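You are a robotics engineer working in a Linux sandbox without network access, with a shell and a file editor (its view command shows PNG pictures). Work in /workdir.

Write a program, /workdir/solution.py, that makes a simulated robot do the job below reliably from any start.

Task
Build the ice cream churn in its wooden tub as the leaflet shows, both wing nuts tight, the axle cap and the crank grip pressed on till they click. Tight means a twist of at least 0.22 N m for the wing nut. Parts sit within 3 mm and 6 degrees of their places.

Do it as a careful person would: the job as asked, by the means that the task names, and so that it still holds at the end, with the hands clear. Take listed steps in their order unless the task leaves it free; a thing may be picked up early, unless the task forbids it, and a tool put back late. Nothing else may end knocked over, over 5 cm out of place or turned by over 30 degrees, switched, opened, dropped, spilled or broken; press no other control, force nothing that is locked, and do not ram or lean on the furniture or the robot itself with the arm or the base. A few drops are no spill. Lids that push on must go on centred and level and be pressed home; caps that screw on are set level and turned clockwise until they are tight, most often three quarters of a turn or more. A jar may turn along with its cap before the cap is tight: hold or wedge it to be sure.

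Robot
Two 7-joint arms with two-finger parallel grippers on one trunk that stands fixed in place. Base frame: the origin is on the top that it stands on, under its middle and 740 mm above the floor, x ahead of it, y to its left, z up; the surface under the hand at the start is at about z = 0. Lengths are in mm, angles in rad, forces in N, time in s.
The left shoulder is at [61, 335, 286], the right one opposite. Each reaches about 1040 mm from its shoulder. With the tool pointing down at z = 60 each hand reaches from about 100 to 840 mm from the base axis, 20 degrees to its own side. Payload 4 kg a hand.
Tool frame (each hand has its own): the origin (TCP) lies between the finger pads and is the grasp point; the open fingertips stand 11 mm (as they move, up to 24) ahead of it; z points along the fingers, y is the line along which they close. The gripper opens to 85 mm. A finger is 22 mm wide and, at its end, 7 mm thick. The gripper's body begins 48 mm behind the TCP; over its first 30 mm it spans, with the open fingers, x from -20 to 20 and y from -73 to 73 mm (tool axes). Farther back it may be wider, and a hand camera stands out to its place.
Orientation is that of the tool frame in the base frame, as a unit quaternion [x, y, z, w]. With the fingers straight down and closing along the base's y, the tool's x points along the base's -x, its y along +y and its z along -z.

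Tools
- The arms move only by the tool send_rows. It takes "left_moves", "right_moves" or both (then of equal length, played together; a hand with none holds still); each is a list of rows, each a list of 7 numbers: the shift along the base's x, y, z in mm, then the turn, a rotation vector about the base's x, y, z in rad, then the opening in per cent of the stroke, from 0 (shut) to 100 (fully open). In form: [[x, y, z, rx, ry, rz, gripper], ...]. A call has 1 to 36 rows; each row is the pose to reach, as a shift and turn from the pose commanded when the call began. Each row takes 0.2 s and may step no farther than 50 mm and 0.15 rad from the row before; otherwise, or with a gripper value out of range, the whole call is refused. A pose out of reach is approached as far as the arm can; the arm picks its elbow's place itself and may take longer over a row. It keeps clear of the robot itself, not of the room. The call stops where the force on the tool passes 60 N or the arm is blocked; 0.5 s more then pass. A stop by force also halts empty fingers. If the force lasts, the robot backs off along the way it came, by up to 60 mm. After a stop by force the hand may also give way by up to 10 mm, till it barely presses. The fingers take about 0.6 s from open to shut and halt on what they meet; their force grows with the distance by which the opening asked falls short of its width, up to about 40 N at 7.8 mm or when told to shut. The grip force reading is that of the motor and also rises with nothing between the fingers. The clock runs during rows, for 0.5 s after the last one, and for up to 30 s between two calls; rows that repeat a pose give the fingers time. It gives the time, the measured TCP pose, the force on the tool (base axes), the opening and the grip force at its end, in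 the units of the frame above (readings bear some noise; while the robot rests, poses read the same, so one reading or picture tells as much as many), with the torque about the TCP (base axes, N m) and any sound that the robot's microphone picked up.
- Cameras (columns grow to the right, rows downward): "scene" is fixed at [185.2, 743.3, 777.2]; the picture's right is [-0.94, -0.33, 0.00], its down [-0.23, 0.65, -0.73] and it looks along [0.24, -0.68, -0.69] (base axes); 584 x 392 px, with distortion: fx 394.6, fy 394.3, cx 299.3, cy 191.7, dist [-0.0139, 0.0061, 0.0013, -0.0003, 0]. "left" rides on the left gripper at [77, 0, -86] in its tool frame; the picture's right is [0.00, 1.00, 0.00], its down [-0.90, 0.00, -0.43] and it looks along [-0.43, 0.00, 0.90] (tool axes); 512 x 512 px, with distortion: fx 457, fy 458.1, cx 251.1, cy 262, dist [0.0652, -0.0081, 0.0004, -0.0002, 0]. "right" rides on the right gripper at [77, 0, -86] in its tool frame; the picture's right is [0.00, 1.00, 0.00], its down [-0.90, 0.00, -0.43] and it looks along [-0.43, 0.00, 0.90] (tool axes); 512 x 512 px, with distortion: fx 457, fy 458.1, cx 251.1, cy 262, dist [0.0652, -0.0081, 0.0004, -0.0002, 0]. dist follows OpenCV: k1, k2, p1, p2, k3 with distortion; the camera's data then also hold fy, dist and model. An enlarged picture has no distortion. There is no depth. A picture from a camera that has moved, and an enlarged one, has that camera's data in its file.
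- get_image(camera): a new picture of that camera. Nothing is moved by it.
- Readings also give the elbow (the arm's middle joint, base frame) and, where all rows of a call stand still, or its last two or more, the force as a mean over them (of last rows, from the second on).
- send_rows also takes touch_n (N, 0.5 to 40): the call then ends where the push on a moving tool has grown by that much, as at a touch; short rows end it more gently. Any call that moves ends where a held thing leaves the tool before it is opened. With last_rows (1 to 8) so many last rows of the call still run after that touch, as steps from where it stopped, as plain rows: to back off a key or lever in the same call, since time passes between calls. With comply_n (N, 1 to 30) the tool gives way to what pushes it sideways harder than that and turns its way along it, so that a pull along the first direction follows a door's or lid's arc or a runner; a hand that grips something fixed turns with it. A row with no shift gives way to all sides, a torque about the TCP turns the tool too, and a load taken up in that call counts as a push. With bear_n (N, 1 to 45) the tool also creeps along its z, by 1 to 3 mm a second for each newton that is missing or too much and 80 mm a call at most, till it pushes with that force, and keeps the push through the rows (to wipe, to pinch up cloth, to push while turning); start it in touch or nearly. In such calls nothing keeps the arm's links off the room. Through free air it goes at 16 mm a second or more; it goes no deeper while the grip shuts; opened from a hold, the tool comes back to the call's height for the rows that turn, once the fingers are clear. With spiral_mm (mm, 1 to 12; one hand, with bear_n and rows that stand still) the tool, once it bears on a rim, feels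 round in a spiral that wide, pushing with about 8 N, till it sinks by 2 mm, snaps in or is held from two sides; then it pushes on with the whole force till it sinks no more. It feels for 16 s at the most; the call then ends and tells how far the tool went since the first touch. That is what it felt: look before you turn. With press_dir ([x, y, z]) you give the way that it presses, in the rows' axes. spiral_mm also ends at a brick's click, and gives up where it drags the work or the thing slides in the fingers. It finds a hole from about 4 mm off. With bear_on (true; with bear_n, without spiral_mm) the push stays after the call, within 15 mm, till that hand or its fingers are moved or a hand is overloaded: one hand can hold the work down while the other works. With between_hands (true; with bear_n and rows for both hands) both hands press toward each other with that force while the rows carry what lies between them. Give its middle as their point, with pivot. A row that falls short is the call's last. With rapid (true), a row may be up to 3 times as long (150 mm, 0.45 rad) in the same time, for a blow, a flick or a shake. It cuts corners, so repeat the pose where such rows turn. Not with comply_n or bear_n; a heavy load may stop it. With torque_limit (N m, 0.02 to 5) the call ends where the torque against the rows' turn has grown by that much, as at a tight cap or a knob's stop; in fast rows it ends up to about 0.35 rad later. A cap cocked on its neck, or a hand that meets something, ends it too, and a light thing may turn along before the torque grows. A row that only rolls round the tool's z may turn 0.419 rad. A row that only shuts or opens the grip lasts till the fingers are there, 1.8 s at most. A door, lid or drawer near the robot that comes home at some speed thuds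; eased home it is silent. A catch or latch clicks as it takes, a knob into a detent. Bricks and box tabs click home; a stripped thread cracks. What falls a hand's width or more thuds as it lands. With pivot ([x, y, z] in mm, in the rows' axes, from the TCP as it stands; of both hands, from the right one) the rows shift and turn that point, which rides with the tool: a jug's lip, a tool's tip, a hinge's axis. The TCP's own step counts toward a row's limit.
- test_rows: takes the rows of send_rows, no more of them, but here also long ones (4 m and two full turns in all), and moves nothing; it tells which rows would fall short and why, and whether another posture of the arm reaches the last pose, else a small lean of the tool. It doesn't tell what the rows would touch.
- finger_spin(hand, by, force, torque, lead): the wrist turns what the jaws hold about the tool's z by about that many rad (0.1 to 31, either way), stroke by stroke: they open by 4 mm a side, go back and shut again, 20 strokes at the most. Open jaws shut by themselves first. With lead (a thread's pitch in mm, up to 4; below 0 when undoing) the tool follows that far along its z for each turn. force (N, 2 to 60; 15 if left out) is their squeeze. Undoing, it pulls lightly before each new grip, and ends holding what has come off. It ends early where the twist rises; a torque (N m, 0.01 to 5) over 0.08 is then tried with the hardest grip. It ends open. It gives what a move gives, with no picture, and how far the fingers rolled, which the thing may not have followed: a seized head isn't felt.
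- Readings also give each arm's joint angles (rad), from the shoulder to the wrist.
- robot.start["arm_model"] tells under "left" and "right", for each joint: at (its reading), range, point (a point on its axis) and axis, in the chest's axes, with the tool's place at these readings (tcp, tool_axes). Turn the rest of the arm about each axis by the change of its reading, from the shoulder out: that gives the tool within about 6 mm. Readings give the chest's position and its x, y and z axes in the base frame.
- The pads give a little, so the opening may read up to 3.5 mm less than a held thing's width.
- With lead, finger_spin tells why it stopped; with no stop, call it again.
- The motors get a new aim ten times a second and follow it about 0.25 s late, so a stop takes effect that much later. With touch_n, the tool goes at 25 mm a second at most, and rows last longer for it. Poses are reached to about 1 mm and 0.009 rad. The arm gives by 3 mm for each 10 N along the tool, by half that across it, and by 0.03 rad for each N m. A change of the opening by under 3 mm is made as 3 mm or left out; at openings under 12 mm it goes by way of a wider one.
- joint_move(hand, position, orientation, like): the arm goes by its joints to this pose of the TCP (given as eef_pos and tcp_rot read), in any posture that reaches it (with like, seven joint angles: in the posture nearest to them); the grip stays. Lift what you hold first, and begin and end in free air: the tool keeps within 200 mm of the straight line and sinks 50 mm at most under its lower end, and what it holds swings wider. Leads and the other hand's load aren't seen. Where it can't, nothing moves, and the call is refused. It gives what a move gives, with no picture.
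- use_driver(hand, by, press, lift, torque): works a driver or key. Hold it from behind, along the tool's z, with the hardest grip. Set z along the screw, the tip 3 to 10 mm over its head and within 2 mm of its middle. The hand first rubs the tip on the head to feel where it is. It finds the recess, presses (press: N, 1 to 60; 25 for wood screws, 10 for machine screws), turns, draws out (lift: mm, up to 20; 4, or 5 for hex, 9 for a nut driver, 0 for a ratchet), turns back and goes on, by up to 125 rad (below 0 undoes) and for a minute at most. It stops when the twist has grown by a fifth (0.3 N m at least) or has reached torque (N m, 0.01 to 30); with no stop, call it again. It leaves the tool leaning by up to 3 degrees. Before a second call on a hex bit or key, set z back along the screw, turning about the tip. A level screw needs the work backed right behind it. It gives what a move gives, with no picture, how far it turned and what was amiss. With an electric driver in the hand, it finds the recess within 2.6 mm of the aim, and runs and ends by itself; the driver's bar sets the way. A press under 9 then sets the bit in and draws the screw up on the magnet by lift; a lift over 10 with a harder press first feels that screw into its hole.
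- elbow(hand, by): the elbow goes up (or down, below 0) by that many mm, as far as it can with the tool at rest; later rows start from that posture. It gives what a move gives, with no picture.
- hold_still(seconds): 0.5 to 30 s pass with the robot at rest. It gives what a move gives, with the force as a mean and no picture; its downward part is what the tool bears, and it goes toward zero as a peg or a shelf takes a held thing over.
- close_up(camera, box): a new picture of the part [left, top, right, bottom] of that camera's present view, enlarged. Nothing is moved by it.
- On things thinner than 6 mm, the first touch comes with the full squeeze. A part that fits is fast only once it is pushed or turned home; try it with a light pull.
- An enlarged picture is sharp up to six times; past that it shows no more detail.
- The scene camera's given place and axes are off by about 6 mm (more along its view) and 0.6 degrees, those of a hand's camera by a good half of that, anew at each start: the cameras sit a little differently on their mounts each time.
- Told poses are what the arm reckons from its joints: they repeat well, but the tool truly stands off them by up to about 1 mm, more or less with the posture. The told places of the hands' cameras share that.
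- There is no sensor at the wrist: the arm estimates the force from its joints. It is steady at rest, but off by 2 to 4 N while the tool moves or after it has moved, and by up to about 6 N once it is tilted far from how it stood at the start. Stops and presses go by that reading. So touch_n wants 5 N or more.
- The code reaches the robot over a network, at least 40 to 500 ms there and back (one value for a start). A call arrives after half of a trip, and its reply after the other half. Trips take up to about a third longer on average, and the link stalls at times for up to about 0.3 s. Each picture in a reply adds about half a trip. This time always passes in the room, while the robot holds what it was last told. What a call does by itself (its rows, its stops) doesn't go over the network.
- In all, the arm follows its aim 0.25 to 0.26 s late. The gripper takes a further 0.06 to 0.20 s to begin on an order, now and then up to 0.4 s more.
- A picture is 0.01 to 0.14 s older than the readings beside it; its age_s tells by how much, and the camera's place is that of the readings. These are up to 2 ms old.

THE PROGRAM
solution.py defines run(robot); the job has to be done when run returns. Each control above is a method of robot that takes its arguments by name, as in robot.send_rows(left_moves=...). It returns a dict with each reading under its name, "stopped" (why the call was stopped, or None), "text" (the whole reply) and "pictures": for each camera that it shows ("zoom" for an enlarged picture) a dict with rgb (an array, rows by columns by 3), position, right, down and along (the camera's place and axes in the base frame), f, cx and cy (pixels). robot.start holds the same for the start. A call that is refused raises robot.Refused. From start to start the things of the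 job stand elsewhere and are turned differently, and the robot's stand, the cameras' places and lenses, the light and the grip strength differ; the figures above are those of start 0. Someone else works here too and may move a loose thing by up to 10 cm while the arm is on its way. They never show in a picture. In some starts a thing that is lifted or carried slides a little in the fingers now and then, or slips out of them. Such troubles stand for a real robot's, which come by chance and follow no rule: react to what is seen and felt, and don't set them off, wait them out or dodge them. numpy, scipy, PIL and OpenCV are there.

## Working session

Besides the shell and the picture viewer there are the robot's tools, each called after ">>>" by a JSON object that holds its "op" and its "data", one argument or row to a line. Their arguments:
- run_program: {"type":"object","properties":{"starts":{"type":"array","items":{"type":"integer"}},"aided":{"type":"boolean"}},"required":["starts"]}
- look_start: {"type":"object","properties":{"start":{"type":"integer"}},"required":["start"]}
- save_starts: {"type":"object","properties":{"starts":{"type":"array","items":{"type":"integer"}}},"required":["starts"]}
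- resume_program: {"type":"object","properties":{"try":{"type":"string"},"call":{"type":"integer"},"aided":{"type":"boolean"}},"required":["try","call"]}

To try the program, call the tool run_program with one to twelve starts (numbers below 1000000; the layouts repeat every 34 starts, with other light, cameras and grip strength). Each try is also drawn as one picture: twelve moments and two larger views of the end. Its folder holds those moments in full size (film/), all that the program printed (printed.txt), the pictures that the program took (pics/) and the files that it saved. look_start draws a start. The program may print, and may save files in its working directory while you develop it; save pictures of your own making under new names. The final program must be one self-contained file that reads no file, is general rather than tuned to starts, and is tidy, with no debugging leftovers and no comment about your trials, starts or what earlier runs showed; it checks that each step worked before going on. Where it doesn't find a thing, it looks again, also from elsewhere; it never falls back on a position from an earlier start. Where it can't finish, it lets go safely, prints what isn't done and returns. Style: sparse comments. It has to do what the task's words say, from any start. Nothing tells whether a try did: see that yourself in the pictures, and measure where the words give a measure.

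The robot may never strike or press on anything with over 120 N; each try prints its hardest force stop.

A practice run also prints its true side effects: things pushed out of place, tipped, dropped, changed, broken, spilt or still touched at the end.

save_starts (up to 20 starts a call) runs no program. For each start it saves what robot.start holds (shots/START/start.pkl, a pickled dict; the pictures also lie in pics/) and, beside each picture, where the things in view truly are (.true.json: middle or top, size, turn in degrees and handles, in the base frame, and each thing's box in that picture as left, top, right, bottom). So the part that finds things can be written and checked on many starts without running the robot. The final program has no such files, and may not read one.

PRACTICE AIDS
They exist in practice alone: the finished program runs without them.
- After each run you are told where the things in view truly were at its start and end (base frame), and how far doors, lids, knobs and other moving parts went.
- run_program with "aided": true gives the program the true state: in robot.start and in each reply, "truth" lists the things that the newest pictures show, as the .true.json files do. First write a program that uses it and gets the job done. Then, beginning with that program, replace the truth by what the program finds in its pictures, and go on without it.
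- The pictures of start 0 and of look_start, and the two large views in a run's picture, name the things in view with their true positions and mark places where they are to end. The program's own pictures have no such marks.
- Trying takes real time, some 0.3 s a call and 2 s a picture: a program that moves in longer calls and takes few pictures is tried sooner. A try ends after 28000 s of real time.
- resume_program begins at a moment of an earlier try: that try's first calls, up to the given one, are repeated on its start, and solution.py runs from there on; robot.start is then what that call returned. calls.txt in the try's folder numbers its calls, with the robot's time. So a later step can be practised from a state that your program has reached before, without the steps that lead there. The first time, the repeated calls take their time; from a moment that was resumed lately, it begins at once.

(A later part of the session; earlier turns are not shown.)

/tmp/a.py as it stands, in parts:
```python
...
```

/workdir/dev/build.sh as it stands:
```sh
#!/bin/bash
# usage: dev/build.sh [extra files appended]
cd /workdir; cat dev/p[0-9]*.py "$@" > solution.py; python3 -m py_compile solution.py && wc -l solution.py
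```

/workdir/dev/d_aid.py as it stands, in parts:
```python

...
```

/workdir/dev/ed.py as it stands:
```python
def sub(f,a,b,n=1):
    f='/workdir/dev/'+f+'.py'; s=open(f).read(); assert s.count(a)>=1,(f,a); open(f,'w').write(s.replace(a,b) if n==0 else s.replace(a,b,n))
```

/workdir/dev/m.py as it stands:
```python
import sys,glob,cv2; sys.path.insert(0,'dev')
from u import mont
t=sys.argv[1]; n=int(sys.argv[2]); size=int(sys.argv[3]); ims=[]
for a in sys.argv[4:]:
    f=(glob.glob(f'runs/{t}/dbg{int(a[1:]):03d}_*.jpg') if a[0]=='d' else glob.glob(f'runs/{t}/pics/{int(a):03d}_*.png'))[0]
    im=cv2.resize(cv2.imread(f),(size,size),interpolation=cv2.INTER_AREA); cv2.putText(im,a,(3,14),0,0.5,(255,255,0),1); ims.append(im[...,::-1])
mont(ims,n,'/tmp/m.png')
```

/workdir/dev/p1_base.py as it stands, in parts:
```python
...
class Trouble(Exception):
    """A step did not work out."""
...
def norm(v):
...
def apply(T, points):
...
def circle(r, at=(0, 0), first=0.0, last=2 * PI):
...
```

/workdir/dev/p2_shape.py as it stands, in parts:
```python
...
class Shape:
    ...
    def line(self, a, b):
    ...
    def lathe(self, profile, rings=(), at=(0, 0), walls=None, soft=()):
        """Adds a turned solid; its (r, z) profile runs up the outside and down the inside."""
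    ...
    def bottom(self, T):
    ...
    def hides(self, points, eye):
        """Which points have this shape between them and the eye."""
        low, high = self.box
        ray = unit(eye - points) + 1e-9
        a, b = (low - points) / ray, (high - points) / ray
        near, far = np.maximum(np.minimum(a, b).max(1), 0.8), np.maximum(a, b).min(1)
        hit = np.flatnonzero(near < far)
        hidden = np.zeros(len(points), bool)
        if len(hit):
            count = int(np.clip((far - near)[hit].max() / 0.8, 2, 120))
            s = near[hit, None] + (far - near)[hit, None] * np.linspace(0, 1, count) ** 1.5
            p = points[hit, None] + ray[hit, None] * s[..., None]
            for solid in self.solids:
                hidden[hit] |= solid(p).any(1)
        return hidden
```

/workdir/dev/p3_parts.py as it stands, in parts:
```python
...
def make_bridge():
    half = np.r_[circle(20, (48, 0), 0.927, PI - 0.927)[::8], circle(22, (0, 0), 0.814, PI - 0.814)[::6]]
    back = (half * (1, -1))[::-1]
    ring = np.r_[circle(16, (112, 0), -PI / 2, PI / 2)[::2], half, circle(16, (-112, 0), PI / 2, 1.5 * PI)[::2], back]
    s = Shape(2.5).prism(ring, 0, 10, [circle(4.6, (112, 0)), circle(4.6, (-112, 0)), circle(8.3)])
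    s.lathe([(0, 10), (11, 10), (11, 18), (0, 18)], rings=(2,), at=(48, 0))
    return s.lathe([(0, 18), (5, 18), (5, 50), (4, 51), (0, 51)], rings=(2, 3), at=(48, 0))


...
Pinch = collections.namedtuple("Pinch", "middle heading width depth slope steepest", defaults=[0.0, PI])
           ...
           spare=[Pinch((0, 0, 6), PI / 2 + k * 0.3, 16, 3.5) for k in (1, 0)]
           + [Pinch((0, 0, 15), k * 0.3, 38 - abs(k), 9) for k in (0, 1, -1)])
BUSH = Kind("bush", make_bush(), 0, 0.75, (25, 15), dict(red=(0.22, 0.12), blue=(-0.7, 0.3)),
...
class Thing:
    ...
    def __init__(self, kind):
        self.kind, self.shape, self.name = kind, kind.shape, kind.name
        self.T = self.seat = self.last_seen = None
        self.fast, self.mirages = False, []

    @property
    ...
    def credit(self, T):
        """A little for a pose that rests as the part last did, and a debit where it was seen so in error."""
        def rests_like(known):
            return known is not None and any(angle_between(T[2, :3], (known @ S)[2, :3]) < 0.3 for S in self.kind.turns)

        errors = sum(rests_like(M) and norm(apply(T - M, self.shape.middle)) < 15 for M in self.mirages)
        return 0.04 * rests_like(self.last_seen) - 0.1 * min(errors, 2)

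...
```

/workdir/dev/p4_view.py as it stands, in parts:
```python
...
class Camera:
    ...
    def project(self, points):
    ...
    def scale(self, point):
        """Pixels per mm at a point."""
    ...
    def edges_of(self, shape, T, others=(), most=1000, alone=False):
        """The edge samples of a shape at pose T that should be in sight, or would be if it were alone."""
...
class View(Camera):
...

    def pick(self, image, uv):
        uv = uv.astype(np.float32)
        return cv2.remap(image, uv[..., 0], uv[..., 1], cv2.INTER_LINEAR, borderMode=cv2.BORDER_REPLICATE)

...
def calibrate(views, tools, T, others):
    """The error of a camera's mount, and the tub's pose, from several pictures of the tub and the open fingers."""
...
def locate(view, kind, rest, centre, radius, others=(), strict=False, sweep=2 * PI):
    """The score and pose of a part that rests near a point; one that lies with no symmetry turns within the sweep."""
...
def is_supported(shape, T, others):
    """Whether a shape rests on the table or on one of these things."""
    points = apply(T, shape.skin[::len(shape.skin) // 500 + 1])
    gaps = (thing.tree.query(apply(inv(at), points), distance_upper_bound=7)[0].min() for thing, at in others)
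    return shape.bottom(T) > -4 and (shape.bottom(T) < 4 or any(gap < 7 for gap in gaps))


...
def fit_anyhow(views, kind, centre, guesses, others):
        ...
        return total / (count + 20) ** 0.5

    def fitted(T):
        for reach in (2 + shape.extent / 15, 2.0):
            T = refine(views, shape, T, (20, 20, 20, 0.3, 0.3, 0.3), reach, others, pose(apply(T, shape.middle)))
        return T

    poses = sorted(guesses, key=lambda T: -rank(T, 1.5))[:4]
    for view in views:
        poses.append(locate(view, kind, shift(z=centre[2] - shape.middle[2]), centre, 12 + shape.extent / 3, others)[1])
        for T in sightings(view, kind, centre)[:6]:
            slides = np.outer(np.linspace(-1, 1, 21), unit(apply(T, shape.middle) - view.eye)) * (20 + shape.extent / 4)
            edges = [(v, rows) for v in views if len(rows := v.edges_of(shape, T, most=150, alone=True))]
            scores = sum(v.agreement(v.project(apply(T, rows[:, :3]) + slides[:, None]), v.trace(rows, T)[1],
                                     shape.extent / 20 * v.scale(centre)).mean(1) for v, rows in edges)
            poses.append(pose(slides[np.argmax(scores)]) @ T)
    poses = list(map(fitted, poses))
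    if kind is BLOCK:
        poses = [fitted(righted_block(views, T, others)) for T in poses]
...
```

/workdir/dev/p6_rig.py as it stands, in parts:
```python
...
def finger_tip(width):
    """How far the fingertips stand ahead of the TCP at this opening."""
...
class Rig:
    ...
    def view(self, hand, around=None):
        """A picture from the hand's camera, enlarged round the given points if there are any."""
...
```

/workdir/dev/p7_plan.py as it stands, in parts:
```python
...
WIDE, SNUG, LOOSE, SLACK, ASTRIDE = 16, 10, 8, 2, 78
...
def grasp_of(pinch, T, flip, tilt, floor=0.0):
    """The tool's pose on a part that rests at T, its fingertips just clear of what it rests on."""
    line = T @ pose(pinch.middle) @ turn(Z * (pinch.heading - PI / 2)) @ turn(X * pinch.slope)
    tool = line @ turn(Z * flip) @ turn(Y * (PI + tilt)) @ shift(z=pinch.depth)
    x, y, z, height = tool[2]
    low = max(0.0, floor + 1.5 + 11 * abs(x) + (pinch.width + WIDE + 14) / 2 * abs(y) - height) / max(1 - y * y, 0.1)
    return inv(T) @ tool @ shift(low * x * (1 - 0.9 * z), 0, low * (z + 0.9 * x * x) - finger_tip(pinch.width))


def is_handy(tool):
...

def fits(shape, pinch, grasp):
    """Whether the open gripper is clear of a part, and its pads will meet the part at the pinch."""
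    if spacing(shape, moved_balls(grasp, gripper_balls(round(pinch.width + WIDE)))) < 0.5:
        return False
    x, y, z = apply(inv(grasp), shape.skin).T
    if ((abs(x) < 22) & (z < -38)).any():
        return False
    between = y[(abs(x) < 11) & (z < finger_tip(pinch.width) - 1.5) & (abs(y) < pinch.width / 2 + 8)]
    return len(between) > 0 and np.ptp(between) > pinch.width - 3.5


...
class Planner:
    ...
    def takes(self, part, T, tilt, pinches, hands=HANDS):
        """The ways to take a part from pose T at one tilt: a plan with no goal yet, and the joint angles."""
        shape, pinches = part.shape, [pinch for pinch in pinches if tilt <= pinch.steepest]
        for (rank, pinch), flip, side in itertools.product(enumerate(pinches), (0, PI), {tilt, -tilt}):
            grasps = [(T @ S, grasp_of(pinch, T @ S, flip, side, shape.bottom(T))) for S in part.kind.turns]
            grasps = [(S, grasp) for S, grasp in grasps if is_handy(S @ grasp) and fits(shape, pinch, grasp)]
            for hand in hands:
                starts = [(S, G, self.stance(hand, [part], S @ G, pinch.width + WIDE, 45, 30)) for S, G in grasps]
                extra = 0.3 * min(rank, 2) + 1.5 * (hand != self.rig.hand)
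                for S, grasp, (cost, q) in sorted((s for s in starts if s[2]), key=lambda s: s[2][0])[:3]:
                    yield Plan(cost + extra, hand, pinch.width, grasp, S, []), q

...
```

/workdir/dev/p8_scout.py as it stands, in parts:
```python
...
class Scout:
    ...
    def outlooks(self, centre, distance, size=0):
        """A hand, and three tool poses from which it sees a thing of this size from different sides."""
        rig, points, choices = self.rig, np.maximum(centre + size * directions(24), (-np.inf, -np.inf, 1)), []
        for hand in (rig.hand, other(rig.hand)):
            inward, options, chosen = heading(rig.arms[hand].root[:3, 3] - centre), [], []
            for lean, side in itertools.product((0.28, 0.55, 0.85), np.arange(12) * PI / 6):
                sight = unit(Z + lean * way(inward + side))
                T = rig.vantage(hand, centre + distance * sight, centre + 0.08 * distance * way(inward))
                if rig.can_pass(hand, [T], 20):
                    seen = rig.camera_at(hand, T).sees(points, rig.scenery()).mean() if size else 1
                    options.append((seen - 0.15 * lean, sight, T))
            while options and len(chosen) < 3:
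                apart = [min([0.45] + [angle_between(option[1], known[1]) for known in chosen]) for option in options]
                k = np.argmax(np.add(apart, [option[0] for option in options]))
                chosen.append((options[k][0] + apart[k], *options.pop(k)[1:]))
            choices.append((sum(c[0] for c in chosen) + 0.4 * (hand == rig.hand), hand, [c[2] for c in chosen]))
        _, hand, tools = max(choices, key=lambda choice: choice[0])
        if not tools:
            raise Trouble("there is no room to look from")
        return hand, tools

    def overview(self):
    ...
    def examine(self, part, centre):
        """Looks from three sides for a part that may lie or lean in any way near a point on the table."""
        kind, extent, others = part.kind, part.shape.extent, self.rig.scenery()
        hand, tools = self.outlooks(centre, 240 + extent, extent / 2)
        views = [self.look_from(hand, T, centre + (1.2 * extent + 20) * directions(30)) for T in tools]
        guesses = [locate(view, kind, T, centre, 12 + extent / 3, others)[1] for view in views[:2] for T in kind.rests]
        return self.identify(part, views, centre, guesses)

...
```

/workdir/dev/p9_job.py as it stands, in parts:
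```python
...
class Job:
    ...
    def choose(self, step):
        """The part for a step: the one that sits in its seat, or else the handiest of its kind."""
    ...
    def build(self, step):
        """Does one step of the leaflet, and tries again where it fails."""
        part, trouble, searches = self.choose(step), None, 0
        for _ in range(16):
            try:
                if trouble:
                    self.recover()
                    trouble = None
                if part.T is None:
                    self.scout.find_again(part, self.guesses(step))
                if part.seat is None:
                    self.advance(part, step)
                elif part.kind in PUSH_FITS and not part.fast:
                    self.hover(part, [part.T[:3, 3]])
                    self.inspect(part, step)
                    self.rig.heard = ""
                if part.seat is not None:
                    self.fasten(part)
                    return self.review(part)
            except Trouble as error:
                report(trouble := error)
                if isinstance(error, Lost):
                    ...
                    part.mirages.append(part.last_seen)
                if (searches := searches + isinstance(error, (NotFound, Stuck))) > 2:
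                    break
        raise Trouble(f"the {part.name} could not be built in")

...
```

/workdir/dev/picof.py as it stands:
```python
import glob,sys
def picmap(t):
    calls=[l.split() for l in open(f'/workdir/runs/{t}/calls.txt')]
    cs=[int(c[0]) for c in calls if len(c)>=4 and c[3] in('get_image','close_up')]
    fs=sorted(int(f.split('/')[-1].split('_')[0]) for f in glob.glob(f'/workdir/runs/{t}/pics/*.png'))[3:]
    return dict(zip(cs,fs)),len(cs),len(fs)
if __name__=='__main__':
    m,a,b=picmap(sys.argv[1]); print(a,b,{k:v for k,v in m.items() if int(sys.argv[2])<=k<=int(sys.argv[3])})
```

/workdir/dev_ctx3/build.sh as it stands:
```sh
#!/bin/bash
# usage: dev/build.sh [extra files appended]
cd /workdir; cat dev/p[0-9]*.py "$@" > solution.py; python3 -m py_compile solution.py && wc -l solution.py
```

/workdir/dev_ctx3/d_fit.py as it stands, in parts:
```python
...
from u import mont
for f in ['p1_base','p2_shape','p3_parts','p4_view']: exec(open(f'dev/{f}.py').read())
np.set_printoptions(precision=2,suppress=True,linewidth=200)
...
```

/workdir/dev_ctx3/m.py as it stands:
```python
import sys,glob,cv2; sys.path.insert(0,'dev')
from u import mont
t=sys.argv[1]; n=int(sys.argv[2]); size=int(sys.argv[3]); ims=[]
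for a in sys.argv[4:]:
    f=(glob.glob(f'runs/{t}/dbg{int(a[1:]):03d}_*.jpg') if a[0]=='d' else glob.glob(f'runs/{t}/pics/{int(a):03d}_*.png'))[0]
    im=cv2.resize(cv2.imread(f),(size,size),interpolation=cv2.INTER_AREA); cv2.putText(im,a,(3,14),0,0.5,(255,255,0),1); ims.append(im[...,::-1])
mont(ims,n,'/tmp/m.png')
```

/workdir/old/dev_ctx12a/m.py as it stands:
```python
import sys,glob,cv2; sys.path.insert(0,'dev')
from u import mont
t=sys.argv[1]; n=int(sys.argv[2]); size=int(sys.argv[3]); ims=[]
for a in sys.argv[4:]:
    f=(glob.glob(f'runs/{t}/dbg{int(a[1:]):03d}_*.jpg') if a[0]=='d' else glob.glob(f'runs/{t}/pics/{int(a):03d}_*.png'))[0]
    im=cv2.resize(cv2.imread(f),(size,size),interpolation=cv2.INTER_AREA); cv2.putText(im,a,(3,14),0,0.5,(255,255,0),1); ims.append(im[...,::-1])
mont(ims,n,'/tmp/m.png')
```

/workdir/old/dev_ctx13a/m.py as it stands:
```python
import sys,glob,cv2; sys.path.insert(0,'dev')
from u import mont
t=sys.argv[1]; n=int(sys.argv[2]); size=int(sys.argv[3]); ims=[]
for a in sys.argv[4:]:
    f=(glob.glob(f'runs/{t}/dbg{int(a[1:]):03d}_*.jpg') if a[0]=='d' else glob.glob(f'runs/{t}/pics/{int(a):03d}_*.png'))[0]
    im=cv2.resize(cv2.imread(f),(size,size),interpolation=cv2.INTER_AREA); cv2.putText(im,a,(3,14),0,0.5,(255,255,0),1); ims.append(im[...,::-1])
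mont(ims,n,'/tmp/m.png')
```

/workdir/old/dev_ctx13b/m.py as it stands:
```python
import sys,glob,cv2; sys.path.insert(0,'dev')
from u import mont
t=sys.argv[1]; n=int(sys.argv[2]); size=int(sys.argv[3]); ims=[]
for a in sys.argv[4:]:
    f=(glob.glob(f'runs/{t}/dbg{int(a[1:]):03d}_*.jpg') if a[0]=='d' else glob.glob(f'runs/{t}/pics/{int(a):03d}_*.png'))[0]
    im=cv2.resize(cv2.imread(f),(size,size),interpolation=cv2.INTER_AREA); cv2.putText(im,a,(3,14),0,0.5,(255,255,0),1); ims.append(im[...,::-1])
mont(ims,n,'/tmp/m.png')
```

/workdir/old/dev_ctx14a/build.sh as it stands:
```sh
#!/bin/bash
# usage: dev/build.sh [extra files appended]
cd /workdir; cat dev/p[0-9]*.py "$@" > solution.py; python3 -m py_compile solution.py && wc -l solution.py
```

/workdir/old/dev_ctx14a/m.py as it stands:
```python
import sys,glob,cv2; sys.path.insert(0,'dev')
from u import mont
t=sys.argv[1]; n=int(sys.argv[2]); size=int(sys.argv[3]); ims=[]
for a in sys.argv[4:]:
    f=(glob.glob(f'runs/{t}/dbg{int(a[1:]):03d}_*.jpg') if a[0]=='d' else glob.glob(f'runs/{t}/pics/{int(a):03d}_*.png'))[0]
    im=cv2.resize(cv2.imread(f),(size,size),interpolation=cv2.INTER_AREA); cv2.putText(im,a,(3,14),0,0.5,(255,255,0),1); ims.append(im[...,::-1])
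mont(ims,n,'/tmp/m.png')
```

```bash
cd /workdir; cp -r dev old/dev_ctx15a 2>/dev/null; cat > /tmp/e.py <<'E'
from ed import sub
sub('p2_shape','''        near, far = np.maximum(np.minimum(a, b).max(1), 0.8), np.maximum(a, b).min(1)
''','''        near = np.maximum(np.minimum(a, b).max(1), 0.8)
        far = np.minimum(np.maximum(a, b).min(1), np.linalg.norm(eye - points, axis=1))
''')
sub('p3_parts','''    s.lathe([(0, 10), (11, 10), (11, 18), (0, 18)], rings=(2,), at=(48, 0))
''','''    s.skin[:, 1] = s.skin[:, 1].clip(-17, 17)
    s.lathe([(0, 10), (11, 10), (11, 18), (0, 18)], rings=(2,), at=(48, 0))
''')
sub('p3_parts','''[Pinch((0, 0, 15), k * 0.3, 38 - abs(k), 9) for k in (0, 1, -1)])''','''[Pinch((0, 0, 15), a, 38 * np.cos(a), 9) for a in (0, 0.1, -0.1, 0.2, -0.2, 0.3, -0.3)])''')
sub('p3_parts','''        self.fast, self.mirages = False, []
''','''        self.fast, self.mirages, self.searches = False, [], 0
''')
sub('p3_parts','''        """A little for a pose that rests as the part last did, and a debit where it was seen so in error."""''','''        """A little if the part last rested so or was searched for in vain, a debit where it was seen so in error."""''')
sub('p3_parts','''        return 0.04 * rests_like(self.last_seen) - 0.1 * min(errors, 2)''','''        return self.kind.clarity * (0.06 * rests_like(self.last_seen) + 0.08 * self.searches - 0.1 * min(errors, 3))''')
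sub('p4_view','''    return shape.bottom(T) > -4 and''','''    return shape.bottom(T) > -7 and''')
sub('p4_view','''    def pick(self, image, uv):''','''    def discount(self, things):
        """From now on, the edges of these things count for nothing else."""
        mask = np.ones(self.energy.shape, np.float32)
        for shape, T in things:
            for point in apply(T, self.edges_of(shape, T)[:, :3]):
                cv2.circle(mask, self.project(point).astype(int).tolist(), int(2.5 * self.scale(point)) + 1, 0, -1)
        self.fields = {0: self.fields[0] * mask[..., None]}

    def pick(self, image, uv):''')
sub('p7_plan','''    low = max(0.0, floor + 1.5 + 11 * abs(x) + (pinch.width + WIDE + 14) / 2 * abs(y) - height) / max(1 - y * y, 0.1)
''','''    least = max(floor, 0.0) + 1.5 + 11 * abs(x) + (pinch.width + WIDE + 14) / 2 * abs(y)
    low = max(0.0, least - height) / max(1 - y * y, 0.1)
''')
sub('p7_plan','''def fits(shape, pinch, grasp):
    """Whether the open gripper is clear of a part, and its pads will meet the part at the pinch."""''','''def fits(shape, pinch, grasp, slope=0.0):
    """Whether the open gripper is clear of a part and its pads will meet it, with more to spare on a sloping line."""''')
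sub('p7_plan','''finger_tip(pinch.width) - 1.5) & (abs(y)''','''finger_tip(pinch.width) - 1.5 - 7 * abs(slope)) & (abs(y)''')
sub('p7_plan','''[(S, grasp) for S, grasp in grasps if is_handy(S @ grasp) and fits(shape, pinch, grasp)]''','''[(S, G) for S, G in grasps if is_handy(S @ G) and fits(shape, pinch, G, (S @ G)[2, 1])]''')
sub('p8_scout','''            raise Trouble("there is no room to look from")
''','''            raise Trouble("there is no room to look from")
        self.calibrate(hand)
''')
sub('p8_scout','''        guesses = [locate(view, kind, T, centre, 12 + extent / 3, others)[1] for view in views[:2]''','''        for view in views:
            view.discount([(p.shape, p.T) for p in self.parts if p.seat is None and p.T is not None])
        guesses = [locate(view, kind, T, centre, 12 + extent / 3, others)[1] for view in views[:2]''')
sub('p9_job','''        part, trouble, searches = self.choose(step), None, 0
''','''        part, trouble = self.choose(step), None
''')
sub('p9_job','''                if (searches := searches + isinstance(error, (NotFound, Stuck))) > 2:
''','''                part.searches += isinstance(error, (NotFound, Stuck))
                if part.searches > 2:
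''')
E
cd dev; PYTHONPATH=. python3 /tmp/e.py; cd ..; dev/build.sh; python3 /tmp/a.py | awk '/rest lean 90|rest lean 108/{p=1} /rest lean (43|130|180)/{p=0} p' | cut -c1-100 | sed 's/np.float64//g' | head -70; python3 dev/picof.py 047_start132 426 560
```

```text
2511 solution.py
rest lean 90.0 x slope 11.0 z 8.0
    38.0 0 -1.0 side 0.2 lean 34.0 overlap [(1.8), (2.1)]
    38.0 0 -1.55 side 0.2 lean 11.0 overlap [(1.7), (1.7)]
    38.0 0 -2.2 side 0.2 lean 38.0 overlap [(1.8), (1.8)]
    37.810158280564984 -0.1 -0.35 side 0.1 lean 70.0 overlap [(17.7), (9.2)]
    37.810158280564984 -0.1 -0.6 side 0.1 lean 56.0 overlap [(11.7), (5.7)]
    37.810158280564984 -0.1 -0.8 side 0.1 lean 44.0 overlap [(9.8), (4.0)]
    37.810158280564984 -0.1 -1.0 side 0.1 lean 33.0 overlap [(7.9), (3.8)]
    37.810158280564984 -0.1 -1.3 side 0.1 lean 16.0 overlap [(6.0), (2.5)]
    37.810158280564984 -0.1 -1.55 side 0.1 lean 6.0 overlap [(6.9), (3.3)]
    37.810158280564984 -0.1 -1.9 side 0.1 lean 20.0 overlap [(7.2), (3.3)]
    37.810158280564984 -0.1 -2.2 side 0.1 lean 36.0 overlap [(7.7), (3.9)]
    37.24252995796718 -0.2 -0.35 side -0.0 lean 70.0 overlap [(17.0), (13.1)]
    37.24252995796718 -0.2 -0.6 side -0.0 lean 56.0 overlap [(15.1), (7.8)]
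    37.24252995796718 -0.2 -0.8 side -0.0 lean 44.0 overlap [(13.0), (6.5)]
    37.24252995796718 -0.2 -1.0 side -0.0 lean 33.0 overlap [(11.3), (5.3)]
    37.24252995796718 -0.2 -1.3 side -0.0 lean 16.0 overlap [(10.6), (3.7)]
    37.24252995796718 -0.2 -1.55 side -0.0 lean 1.0 overlap [(11.9), (4.7)]
    37.24252995796718 -0.2 -1.9 side -0.0 lean 19.0 overlap [(11.4), (5.4)]
    37.24252995796718 -0.2 -2.2 side -0.0 lean 36.0 overlap [(13.8), (5.9)]
    37.24252995796718 -0.2 -2.5 side -0.0 lean 53.0 overlap [(17.6), (7.2)]
    37.24252995796718 -0.2 -2.8 side -0.0 lean 70.0 overlap [(20.7), (14.6)]
rest lean 90.0 x slope -19.0 z 8.0
    36.302786586773024 0.3 -0.35 side -0.03 lean 70.0 overlap [(5.4), (17.9)]
    36.302786586773024 0.3 -0.6 side -0.03 lean 56.0 overlap [(3.6), (16.1)]
    36.302786586773024 0.3 -0.8 side -0.03 lean 44.0 overlap [(2.0), (14.1)]
    36.302786586773024 0.3 -1.0 side -0.03 lean 33.0 overlap [(2.3), (12.4)]
    36.302786586773024 0.3 -1.3 side -0.03 lean 16.0 overlap [(1.8), (11.7)]
    36.302786586773024 0.3 -1.55 side -0.03 lean 2.0 overlap [(2.8), (13.0)]
    36.302786586773024 0.3 -1.9 side -0.03 lean 19.0 overlap [(2.6), (12.3)]
    36.302786586773024 0.3 -2.2 side -0.03 lean 36.0 overlap [(2.1), (14.7)]
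    36.302786586773024 0.3 -2.5 side -0.03 lean 53.0 overlap [(4.8), (18.6)]
rest lean 108.0 x slope -11.0 z 10.9
    38.0 0 1.3 side -0.19 lean 35.0 overlap [(1.5), (1.5)]
    38.0 0 1.9 side -0.19 lean 11.0 overlap [(2.6), (2.6)]
    38.0 0 2.2 side -0.19 lean 21.0 overlap [(1.9), (1.7)]
    37.810158280564984 -0.1 0.6 side -0.09 lean 73.0 overlap [(11.3), (17.3)]
    37.810158280564984 -0.1 0.8 side -0.09 lean 62.0 overlap [(7.5), (12.3)]
    37.810158280564984 -0.1 1.0 side -0.09 lean 51.0 overlap [(5.3), (9.1)]
    37.810158280564984 -0.1 1.3 side -0.09 lean 34.0 overlap [(2.3), (6.0)]
    37.810158280564984 -0.1 1.9 side -0.09 lean 5.0 overlap [(4.3), (7.2)]
    37.810158280564984 -0.1 2.2 side -0.09 lean 19.0 overlap [(4.1), (7.2)]
    37.810158280564984 -0.1 2.5 side -0.09 lean 36.0 overlap [(1.6), (7.7)]
    37.24252995796718 -0.2 0.6 side 0.0 lean 73.0 overlap [(11.9), (19.2)]
    37.24252995796718 -0.2 0.8 side 0.0 lean 62.0 overlap [(8.0), (17.3)]
    37.24252995796718 -0.2 1.0 side 0.0 lean 50.0 overlap [(5.2), (14.5)]
    37.24252995796718 -0.2 1.3 side 0.0 lean 33.0 overlap [(2.9), (10.3)]
    37.24252995796718 -0.2 1.55 side 0.0 lean 19.0 overlap [(1.3), (8.5)]
    37.24252995796718 -0.2 1.9 side 0.0 lean 1.0 overlap [(5.7), (11.8)]
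    37.24252995796718 -0.2 2.2 side 0.0 lean 18.0 overlap [(5.7), (11.1)]
    37.24252995796718 -0.2 2.5 side 0.0 lean 36.0 overlap [(4.4), (13.2)]
    37.24252995796718 -0.2 -3.1 side 0.0 lean 75.0 overlap [(21.3), (21.2)]
    36.302786586773024 -0.3 1.9 side 0.1 lean 6.0 overlap [(1.1), (10.2)]
439 439 {427: 475, 428: 476, 429: 477, 430: 478, 431: 479, 433: 481, 435: 483, 437: 485, 439: 488, 441: 490, 443: 492, 445: 494, 449: 498, 451: 500, 453: 502, 454: 503, 455: 505, 456: 506, 457: 507, 459: 509, 461: 511, 463: 513, 468: 519, 469: 520, 470: 521, 471: 522, 472: 523, 475: 526, 477: 528, 481: 532, 486: 538, 487: 539, 488: 540, 489: 541, 490: 542, 492: 544, 493: 545, 494: 546, 495: 547, 496: 548, 498: 550, 503: 555, 506: 559, 513: 566, 515: 568, 517: 570, 519: 572, 523: 577, 525: 579, 527: 581, 528: 582, 529: 583, 530: 584, 531: 585, 535: 589, 536: 590, 537: 591, 538: 592, 539: 593, 541: 596, 545: 600, 547: 602, 549: 604, 550: 605, 551: 606, 552: 607, 553: 608, 555: 610, 559: 615}
```

```bash
cd /workdir; dev/build.sh dev/d_aid.py dev/d_log.py
```

```text
2692 solution.py
```

>>> {"op": "run_program", "data": {
  "starts": [111,132]
}}

```text
start 111: the program ran to its end; ended at 2269 s after 1105 calls; force stops 0; side effects: none; picture: runs/049_start111/film.png
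truly, at the start (base frame, mm): freezer block middle [326.0, 130.0, 66.0], turned 58.0 degrees; freezer block middle [413.0, 260.0, 66.0], turned -86.0 degrees; cream can middle [434.0, 106.0, 64.0], turned -127.0 degrees; churn paddle middle [153.0, -107.0, 86.0], turned -49.0 degrees; clear churn cover middle [661.0, 193.0, 11.0], turned -114.0 degrees; churn bridge middle [424.0, -490.0, 26.0], turned 82.0 degrees; brass bush middle [544.0, -54.0, 9.0], turned -143.0 degrees; small gear middle [224.0, 264.0, 5.0], turned -143.0 degrees; large gear middle [331.0, -320.0, 11.0], turned -6.0 degrees; crank arm middle [493.0, -177.0, 15.0], turned -104.0 degrees; wing nut middle [512.0, 247.0, 9.0], turned -143.0 degrees; wing nut middle [352.0, -444.0, 9.0], turned 21.0 degrees; axle cap middle [279.0, 73.0, 8.0], turned 147.0 degrees; wooden crank grip middle [182.0, -376.0, 12.0], turned 36.0 degrees; churn tub middle [345.0, -100.0, 90.0], turned -90.0 degrees; leaflet middle [712.0, -135.0, 133.0], turned -89.0 degrees
truly, at the end (base frame, mm): freezer block middle [280.0, -100.0, 78.0], turned 90.0 degrees; freezer block middle [410.0, -100.0, 78.0], turned 90.0 degrees; cream can middle [345.0, -101.0, 76.0], turned -127.0 degrees; churn paddle middle [346.0, -100.0, 102.0], turned -89.0 degrees; clear churn cover middle [346.0, -101.0, 145.0], turned 151.0 degrees; churn bridge middle [345.0, -100.0, 185.0], turned -90.0 degrees; small gear middle [346.0, -100.0, 183.0], turned 87.0 degrees; large gear middle [345.0, -148.0, 189.0], turned 180.0 degrees; crank arm middle [344.0, -176.0, 206.0], turned -92.0 degrees; wing nut middle [345.0, -212.0, 179.0], turned -165.0 degrees; wing nut middle [345.0, 12.0, 179.0], turned 128.0 degrees; axle cap middle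 [345.0, -148.0, 209.0], turned 101.0 degrees; wooden crank grip middle [343.0, -211.0, 219.0], turned 88.0 degrees
Trouble: [106s] the freezer block left the fingers.
Trouble: [177s] the freezer block left the fingers.
Trouble: [528s] the cover is not where it was.
Trouble: [717s] the wing nut is not where it was.
Trouble: [785s] the fingers missed the wing nut.
Trouble: [971s] the fingers missed the wing nut.
Trouble: [1174s] the fingers missed the wing nut.
done

start 132: the program ran to its end; ended at 1768 s after 1061 calls; force stops 0; side effects: none; picture: runs/049_start132/film.png
truly, at the start (base frame, mm): freezer block middle [537.0, 195.0, 66.0], turned -87.0 degrees; freezer block middle [540.0, 87.0, 66.0], turned -7.0 degrees; cream can middle [544.0, 336.0, 64.0], turned -174.0 degrees; clear churn cover middle [464.0, 470.0, 11.0], turned 86.0 degrees; churn bridge middle [519.0, -182.0, 26.0], turned -84.0 degrees; brass bush middle [490.0, 213.0, 9.0], turned -25.0 degrees; small gear middle [174.0, 273.0, 5.0], turned 8.0 degrees; large gear middle [539.0, 15.0, 11.0], turned 166.0 degrees; crank arm middle [312.0, -171.0, 15.0], turned -101.0 degrees; wing nut middle [207.0, -16.0, 9.0], turned 111.0 degrees; wing nut middle [442.0, -67.0, 9.0], turned 173.0 degrees; axle cap middle [601.0, -230.0, 8.0], turned 160.0 degrees; wooden crank grip middle [380.0, -278.0, 12.0], turned 0.0 degrees; churn tub middle [345.0, 100.0, 90.0], turned -90.0 degrees; leaflet middle [743.0, 87.0, 133.0], turned -87.0 degrees
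truly, at the end (base frame, mm): freezer block middle [412.0, 102.0, 78.0], turned -90.0 degrees; freezer block middle [279.0, 101.0, 78.0], turned -89.0 degrees; cream can middle [344.0, 100.0, 76.0], turned -156.0 degrees; churn paddle middle [345.0, 99.0, 102.0], turned -88.0 degrees; clear churn cover middle [345.0, 101.0, 145.0], turned 41.0 degrees; churn bridge middle [345.0, 101.0, 185.0], turned -90.0 degrees; small gear middle [345.0, 100.0, 183.0], turned -90.0 degrees; large gear middle [345.0, 53.0, 189.0], turned 0.0 degrees; crank arm middle [344.0, 25.0, 206.0], turned -92.0 degrees; wing nut middle [345.0, -11.0, 179.0], turned -155.0 degrees; wing nut middle [345.0, 213.0, 179.0], turned -131.0 degrees; axle cap middle [345.0, 52.0, 209.0], turned 145.0 degrees; wooden crank grip middle [343.0, -10.0, 219.0], turned 46.0 degrees
Trouble: [379s] the bridge left the fingers.
Trouble: [968s] the bush left the fingers.
Trouble: [1245s] the crank grip left the fingers.
Trouble: [1428s] the crank grip left the fingers.
done
```

```bash
cd /workdir; grep -n "== [5-8] \|TROUBLE\|plan wing\|identify\|rel=\| pick \|locate_approach nut\|locate_approach wing\|marked\|scan" runs/049_start111/log.txt | awk -F: '$1>0' | sed -n '/== 6 /,/== 8 /p' | cut -c1-210 | head -90
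```

```text
347:== 6 wing nut
348:  plan wing nut left cost=4.6 w=16 tilt=0/0 from [ 509.  248.   -0.   -0.    0. -143.] to [ 344. -212.  170.    0.   -0.   90.] cpu=125
350:   [104] locate_approach wingnut d=[14.8  1.2  0.   0.   0.  -1.9] sc=0.01>0.05/245 at [ 523.9  248.9   -0.    -0.     0.  -145. ] 
351:       rel=0.10
352:!! TROUBLE Missed the wing nut is not where it was ['advance', 'pick', 'pick', 'approach']
357:  scan left [475. 255. 267.] 1
359:       rel=0.75 of 8 lean=90
361:       rel=0.18 of 8 lean=43
363:       rel=0.05 of 5 lean=90
365:       rel=0.04 of 1 lean=180
366:   [109] identify/examine wing nut ok=True seed=[546. 239.   7.] rank=9.2 rel=0.70 at [539.1 234.9  10.5 -94.8  37.1 -58.5] lean=96  17s
367:  scanned 24.5 s; missing []
368:  plan wing nut left cost=7.3 w=36.302786586773024 tilt=21/64 from [539. 235.  11. -95.  37. -58.] to [392. 146.   1.  -4. -11. 103.] cpu=153
370:   [110] locate_approach wingnut d=[ 2.   0.4 -0.   0.  -0.   2.7] sc=0.11>0.33/240 at [541.1 235.3  10.5 -95.2  34.7 -56.5] 
371:       rel=0.65
375:785 #395 pick l [0.0, 0.0, 0.0, 0.0]  tcp=[556.7 245.8  31.1] F=[-2.7, -0.4, 2.4] w=12.0 the held thing left the tool 
376:!! TROUBLE Missed the fingers missed the wing nut ['build', 'advance', 'pick', 'pick']
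381:  scan left [515. 246. 267.] 1
383:       rel=0.44 of 8 lean=108
385:       rel=0.15 of 5 lean=0
387:       rel=0.17 of 4 lean=90
389:       rel=0.06 of 2 lean=0
390:  scanned 5.3 s; missing ['wing nut']
391:  scan left [539. 206. 267.] 1
393:       rel=0.45 of 8 lean=108
395:       rel=0.12 of 6 lean=90
397:       rel=0.22 of 6 lean=108
398:  scanned 4.0 s; missing ['wing nut']
399:   [119] marked [[311.0, -142.0, 52.0], [303.0, -62.0, 84.0], [391.0, -126.0, 92.0]]
400:   [120] identify/search_churn wing nut ok=False seed=[ 311. -142.   52.] rank=1.5 rel=0.26 at [ 311.9 -140.6   30.2  -92.6   19.9  -53.6] lean=90  16s
401:   [121] identify/search_churn wing nut ok=False seed=[303. -62.  84.] rank=1.6 rel=0.19 at [299.7 -67.4  61.5 -76.6 -60.2  23.9] lean=96  14s
402:   [122] identify/search_churn wing nut ok=False seed=[ 391. -126.   92.] rank=1.2 rel=0.24 at [ 387.3 -126.7   81.8  -74.8  -47.3   20.3] lean=88  15s
403:  scan right [488. 126. 451.] 1
405:       rel=0.79 of 8 lean=90
407:       rel=0.29 of 7 lean=90
409:       rel=0.15 of 8 lean=90
411:       rel=0.35 of 7 lean=90
412:   [127] identify/examine wing nut ok=True seed=[540. 244.   8.] rank=10.1 rel=0.78 at [541.7 235.9   8.8 -95.1 -12.  -14.5] lean=95  14s
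413:  scanned 21.9 s; missing []
414:  plan wing nut left cost=8.9 w=36.302786586773024 tilt=21/64 from [542. 236.   9. -16. 124. 112.] to [393. 147.   1.  10.  -4. -77.] cpu=234
416:   [128] locate_approach wingnut d=[-0.4  0.7 -0.   0.  -0.   2.4] sc=0.18>0.33/240 at [541.3 236.5   8.8 -18.3 124.2 112.8] 
417:       rel=0.66
421:971 #461 pick l [0.0, 0.0, 0.0, 0.0]  tcp=[543.2 256.   35.1] F=[-4.1, 4.7, 12.9] w=21.1  
422:!! TROUBLE Missed the fingers missed the wing nut ['build', 'advance', 'pick', 'pick']
427:  scan left [508. 251. 267.] 1
429:       rel=0.77 of 8 lean=90
431:       rel=0.11 of 6 lean=43
433:       rel=0.04 of 3 lean=43
435:       rel=0.06 of 1 lean=90
436:   [134] identify/examine wing nut ok=False seed=[544. 247.   8.] rank=9.1 rel=0.64 at [548.5 239.6   8.  -91.4  -0.8  30.1] lean=90  15s
437:  scanned 21.1 s; missing ['wing nut']
438:  scan left [531. 212. 267.] 1
440:       rel=0.49 of 8 lean=108
442:       rel=0.13 of 6 lean=43
443:  scanned 3.2 s; missing ['wing nut']
444:   [137] marked [[327.0, -150.0, 44.0], [319.0, -54.0, 36.0]]
445:   [138] identify/search_churn wing nut ok=False seed=[ 327. -150.   44.] rank=1.0 rel=0.17 at [ 326.6 -151.2   62.   -83.2    2.1   -0.5] lean=83  16s
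446:   [139] identify/search_churn wing nut ok=False seed=[319. -54.  36.] rank=1.5 rel=0.28 at [ 319.6  -54.9   25.7  -44.4   98.8 -107.3] lean=87  17s
447:  scan right [488. 125. 450.] 1
449:       rel=0.19 of 7 lean=108
451:       rel=0.13 of 8 lean=0
453:       rel=0.49 of 7 lean=90
455:       rel=0.61 of 8 lean=108
456:   [144] identify/examine wing nut ok=True seed=[548. 244.   9.] rank=8.7 rel=0.67 at [ 549.6  239.     8.2    2.6 -116.6 -103.5] lean=94  16s
457:  scanned 24.9 s; missing []
458:  plan wing nut left cost=7.8 w=36.302786586773024 tilt=37/43 from [ 550.  239.    8.    3. -117. -103.] to [393. 148.   2.  11.  -9. -43.] cpu=321
460:   [145] locate_approach wingnut d=[-1.2  0.2 -0.   0.  -0.   0.8] sc=0.11>0.31/241 at [ 548.3  239.2    8.2    3.4 -116.3 -103. ] 
461:       rel=0.62
465:1174 #526 pick l [0.0, 0.0, 0.0, 0.0]  tcp=[541.4 257.6  27.5] F=[-2.9, 2.5, 2.3] w=18.8  
466:!! TROUBLE Missed the fingers missed the wing nut ['build', 'advance', 'pick', 'pick']
471:  scan left [512. 254. 267.] 1
473:       rel=1.11 of 8 lean=0
475:       rel=0.12 of 6 lean=0
477:       rel=0.14 of 5 lean=108
479:       rel=0.12 of 2 lean=108
480:   [151] identify/examine wing nut ok=True seed=[544. 229.   8.] rank=11.6 rel=0.88 at [545.3 229.7   1.9   0.   -0.3  82.3] lean=0  17s
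481:  scanned 23.7 s; missing []
482:  plan wing nut left cost=3.1 w=16 tilt=0/0 from [545. 230.   2.   0.   0. -98.] to [ 344. -212.  170.    0.    0.  -90.] cpu=345
484:   [152] locate_approach wingnut d=[ 0.  -0.1 -0.   0.  -0.  -0.5] sc=0.55>0.56/223 at [545.3 229.6   1.9   0.3   0.  -98.2] 
485:       rel=1.12
489:1237 #549 pick l [0.0, 0.0, 0.0, 0.0]  tcp=[545.2 229.6  29.2] F=[-3.1, 2.1, 1.1] w=14.8  
586:== 7 wing nut
587:  plan wing nut right cost=6.0 w=16 tilt=0/0 from [ 350. -442.   -0.   -0.    0. -159.] to [344.  13. 170.   0.   0. -90.] cpu=349
589:   [171] locate_approach wingnut d=[ 1.1 -2.1  0.   0.   0.  -0.3] sc=-0.03>0.59/223 at [ 351.2 -444.6    0.    -0.     0.  -159.7] 
590:       rel=1.18
594:1467 #661 pick r [0.0, 0.0, 0.0, 0.0]  tcp=[ 351.  -445.    27.5] F=[-1.8, 0.2, 0.5] w=14.8  
690:== 8 bush
```

```bash
cd /workdir; python3 dev/m.py 049_start111 4 330 d104 d110 d111 d112 d128 d129 d130 d145 d146 d147 d152; sed -n '372,375p;418,421p;462,465p' runs/049_start111/log.txt | cut -c1-200
```

```text
780 #392 approach l [16.5, 9.6, -79.4, 0.0]  tcp=[569.1 253.3  68. ] F=[-2.9, -0.1, -0.8] w=52.8  
   [111] approach wingnut d=[-0.5 -0.8 -1.3 -0.   0.  -0.3] sc=0.08>0.25/232 at [540.6 234.5   9.2 -95.2  34.9 -56.7] 
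783 #394 approach l [-13.0, -9.3, -39.5, -0.0] {'touch_n': 12} tcp=[555.5 244.3  28.2] F=[-2.0, 0.1, 0.7] w=52.8  
785 #395 pick l [0.0, 0.0, 0.0, 0.0]  tcp=[556.7 245.8  31.1] F=[-2.7, -0.4, 2.4] w=12.0 the held thing left the tool 
967 #458 approach l [-1.5, 18.6, -79.7, 0.0]  tcp=[541.4 269.8  66. ] F=[-2.0, 0.3, 0.4] w=51.9  
   [129] approach wingnut d=[ 0.  -0.4 -0.6  0.  -0.  -0.1] sc=0.21>0.23/232 at [541.4 236.2   8.2 -18.2 124.2 112.8] 
970 #460 approach l [-0.1, -15.7, -38.9, -0.0] {'touch_n': 12} tcp=[541.6 253.6  27.6] F=[-0.9, 1.4, 2.6] w=51.9  
971 #461 pick l [0.0, 0.0, 0.0, 0.0]  tcp=[543.2 256.   35.1] F=[-4.1, 4.7, 12.9] w=21.1  
1170 #523 approach l [0.7, -4.4, -81.2, 0.0]  tcp=[533.  280.1  60.9] F=[-3.4, 1.2, 1.1] w=52.4  
   [146] approach wingnut d=[0.2 0.2 0.3 0.  0.  0.7] sc=0.22>0.30/242 at [ 548.6  239.5    8.5    4.1 -116.  -102.6] 
1173 #525 approach l [8.7, -23.1, -33.9, 0.0] {'touch_n': 12} tcp=[541.5 257.4  27.4] F=[-2.4, 2.3, 1.9] w=52.4  
1174 #526 pick l [0.0, 0.0, 0.0, 0.0]  tcp=[541.4 257.6  27.5] F=[-2.9, 2.5, 2.3] w=18.8  
```

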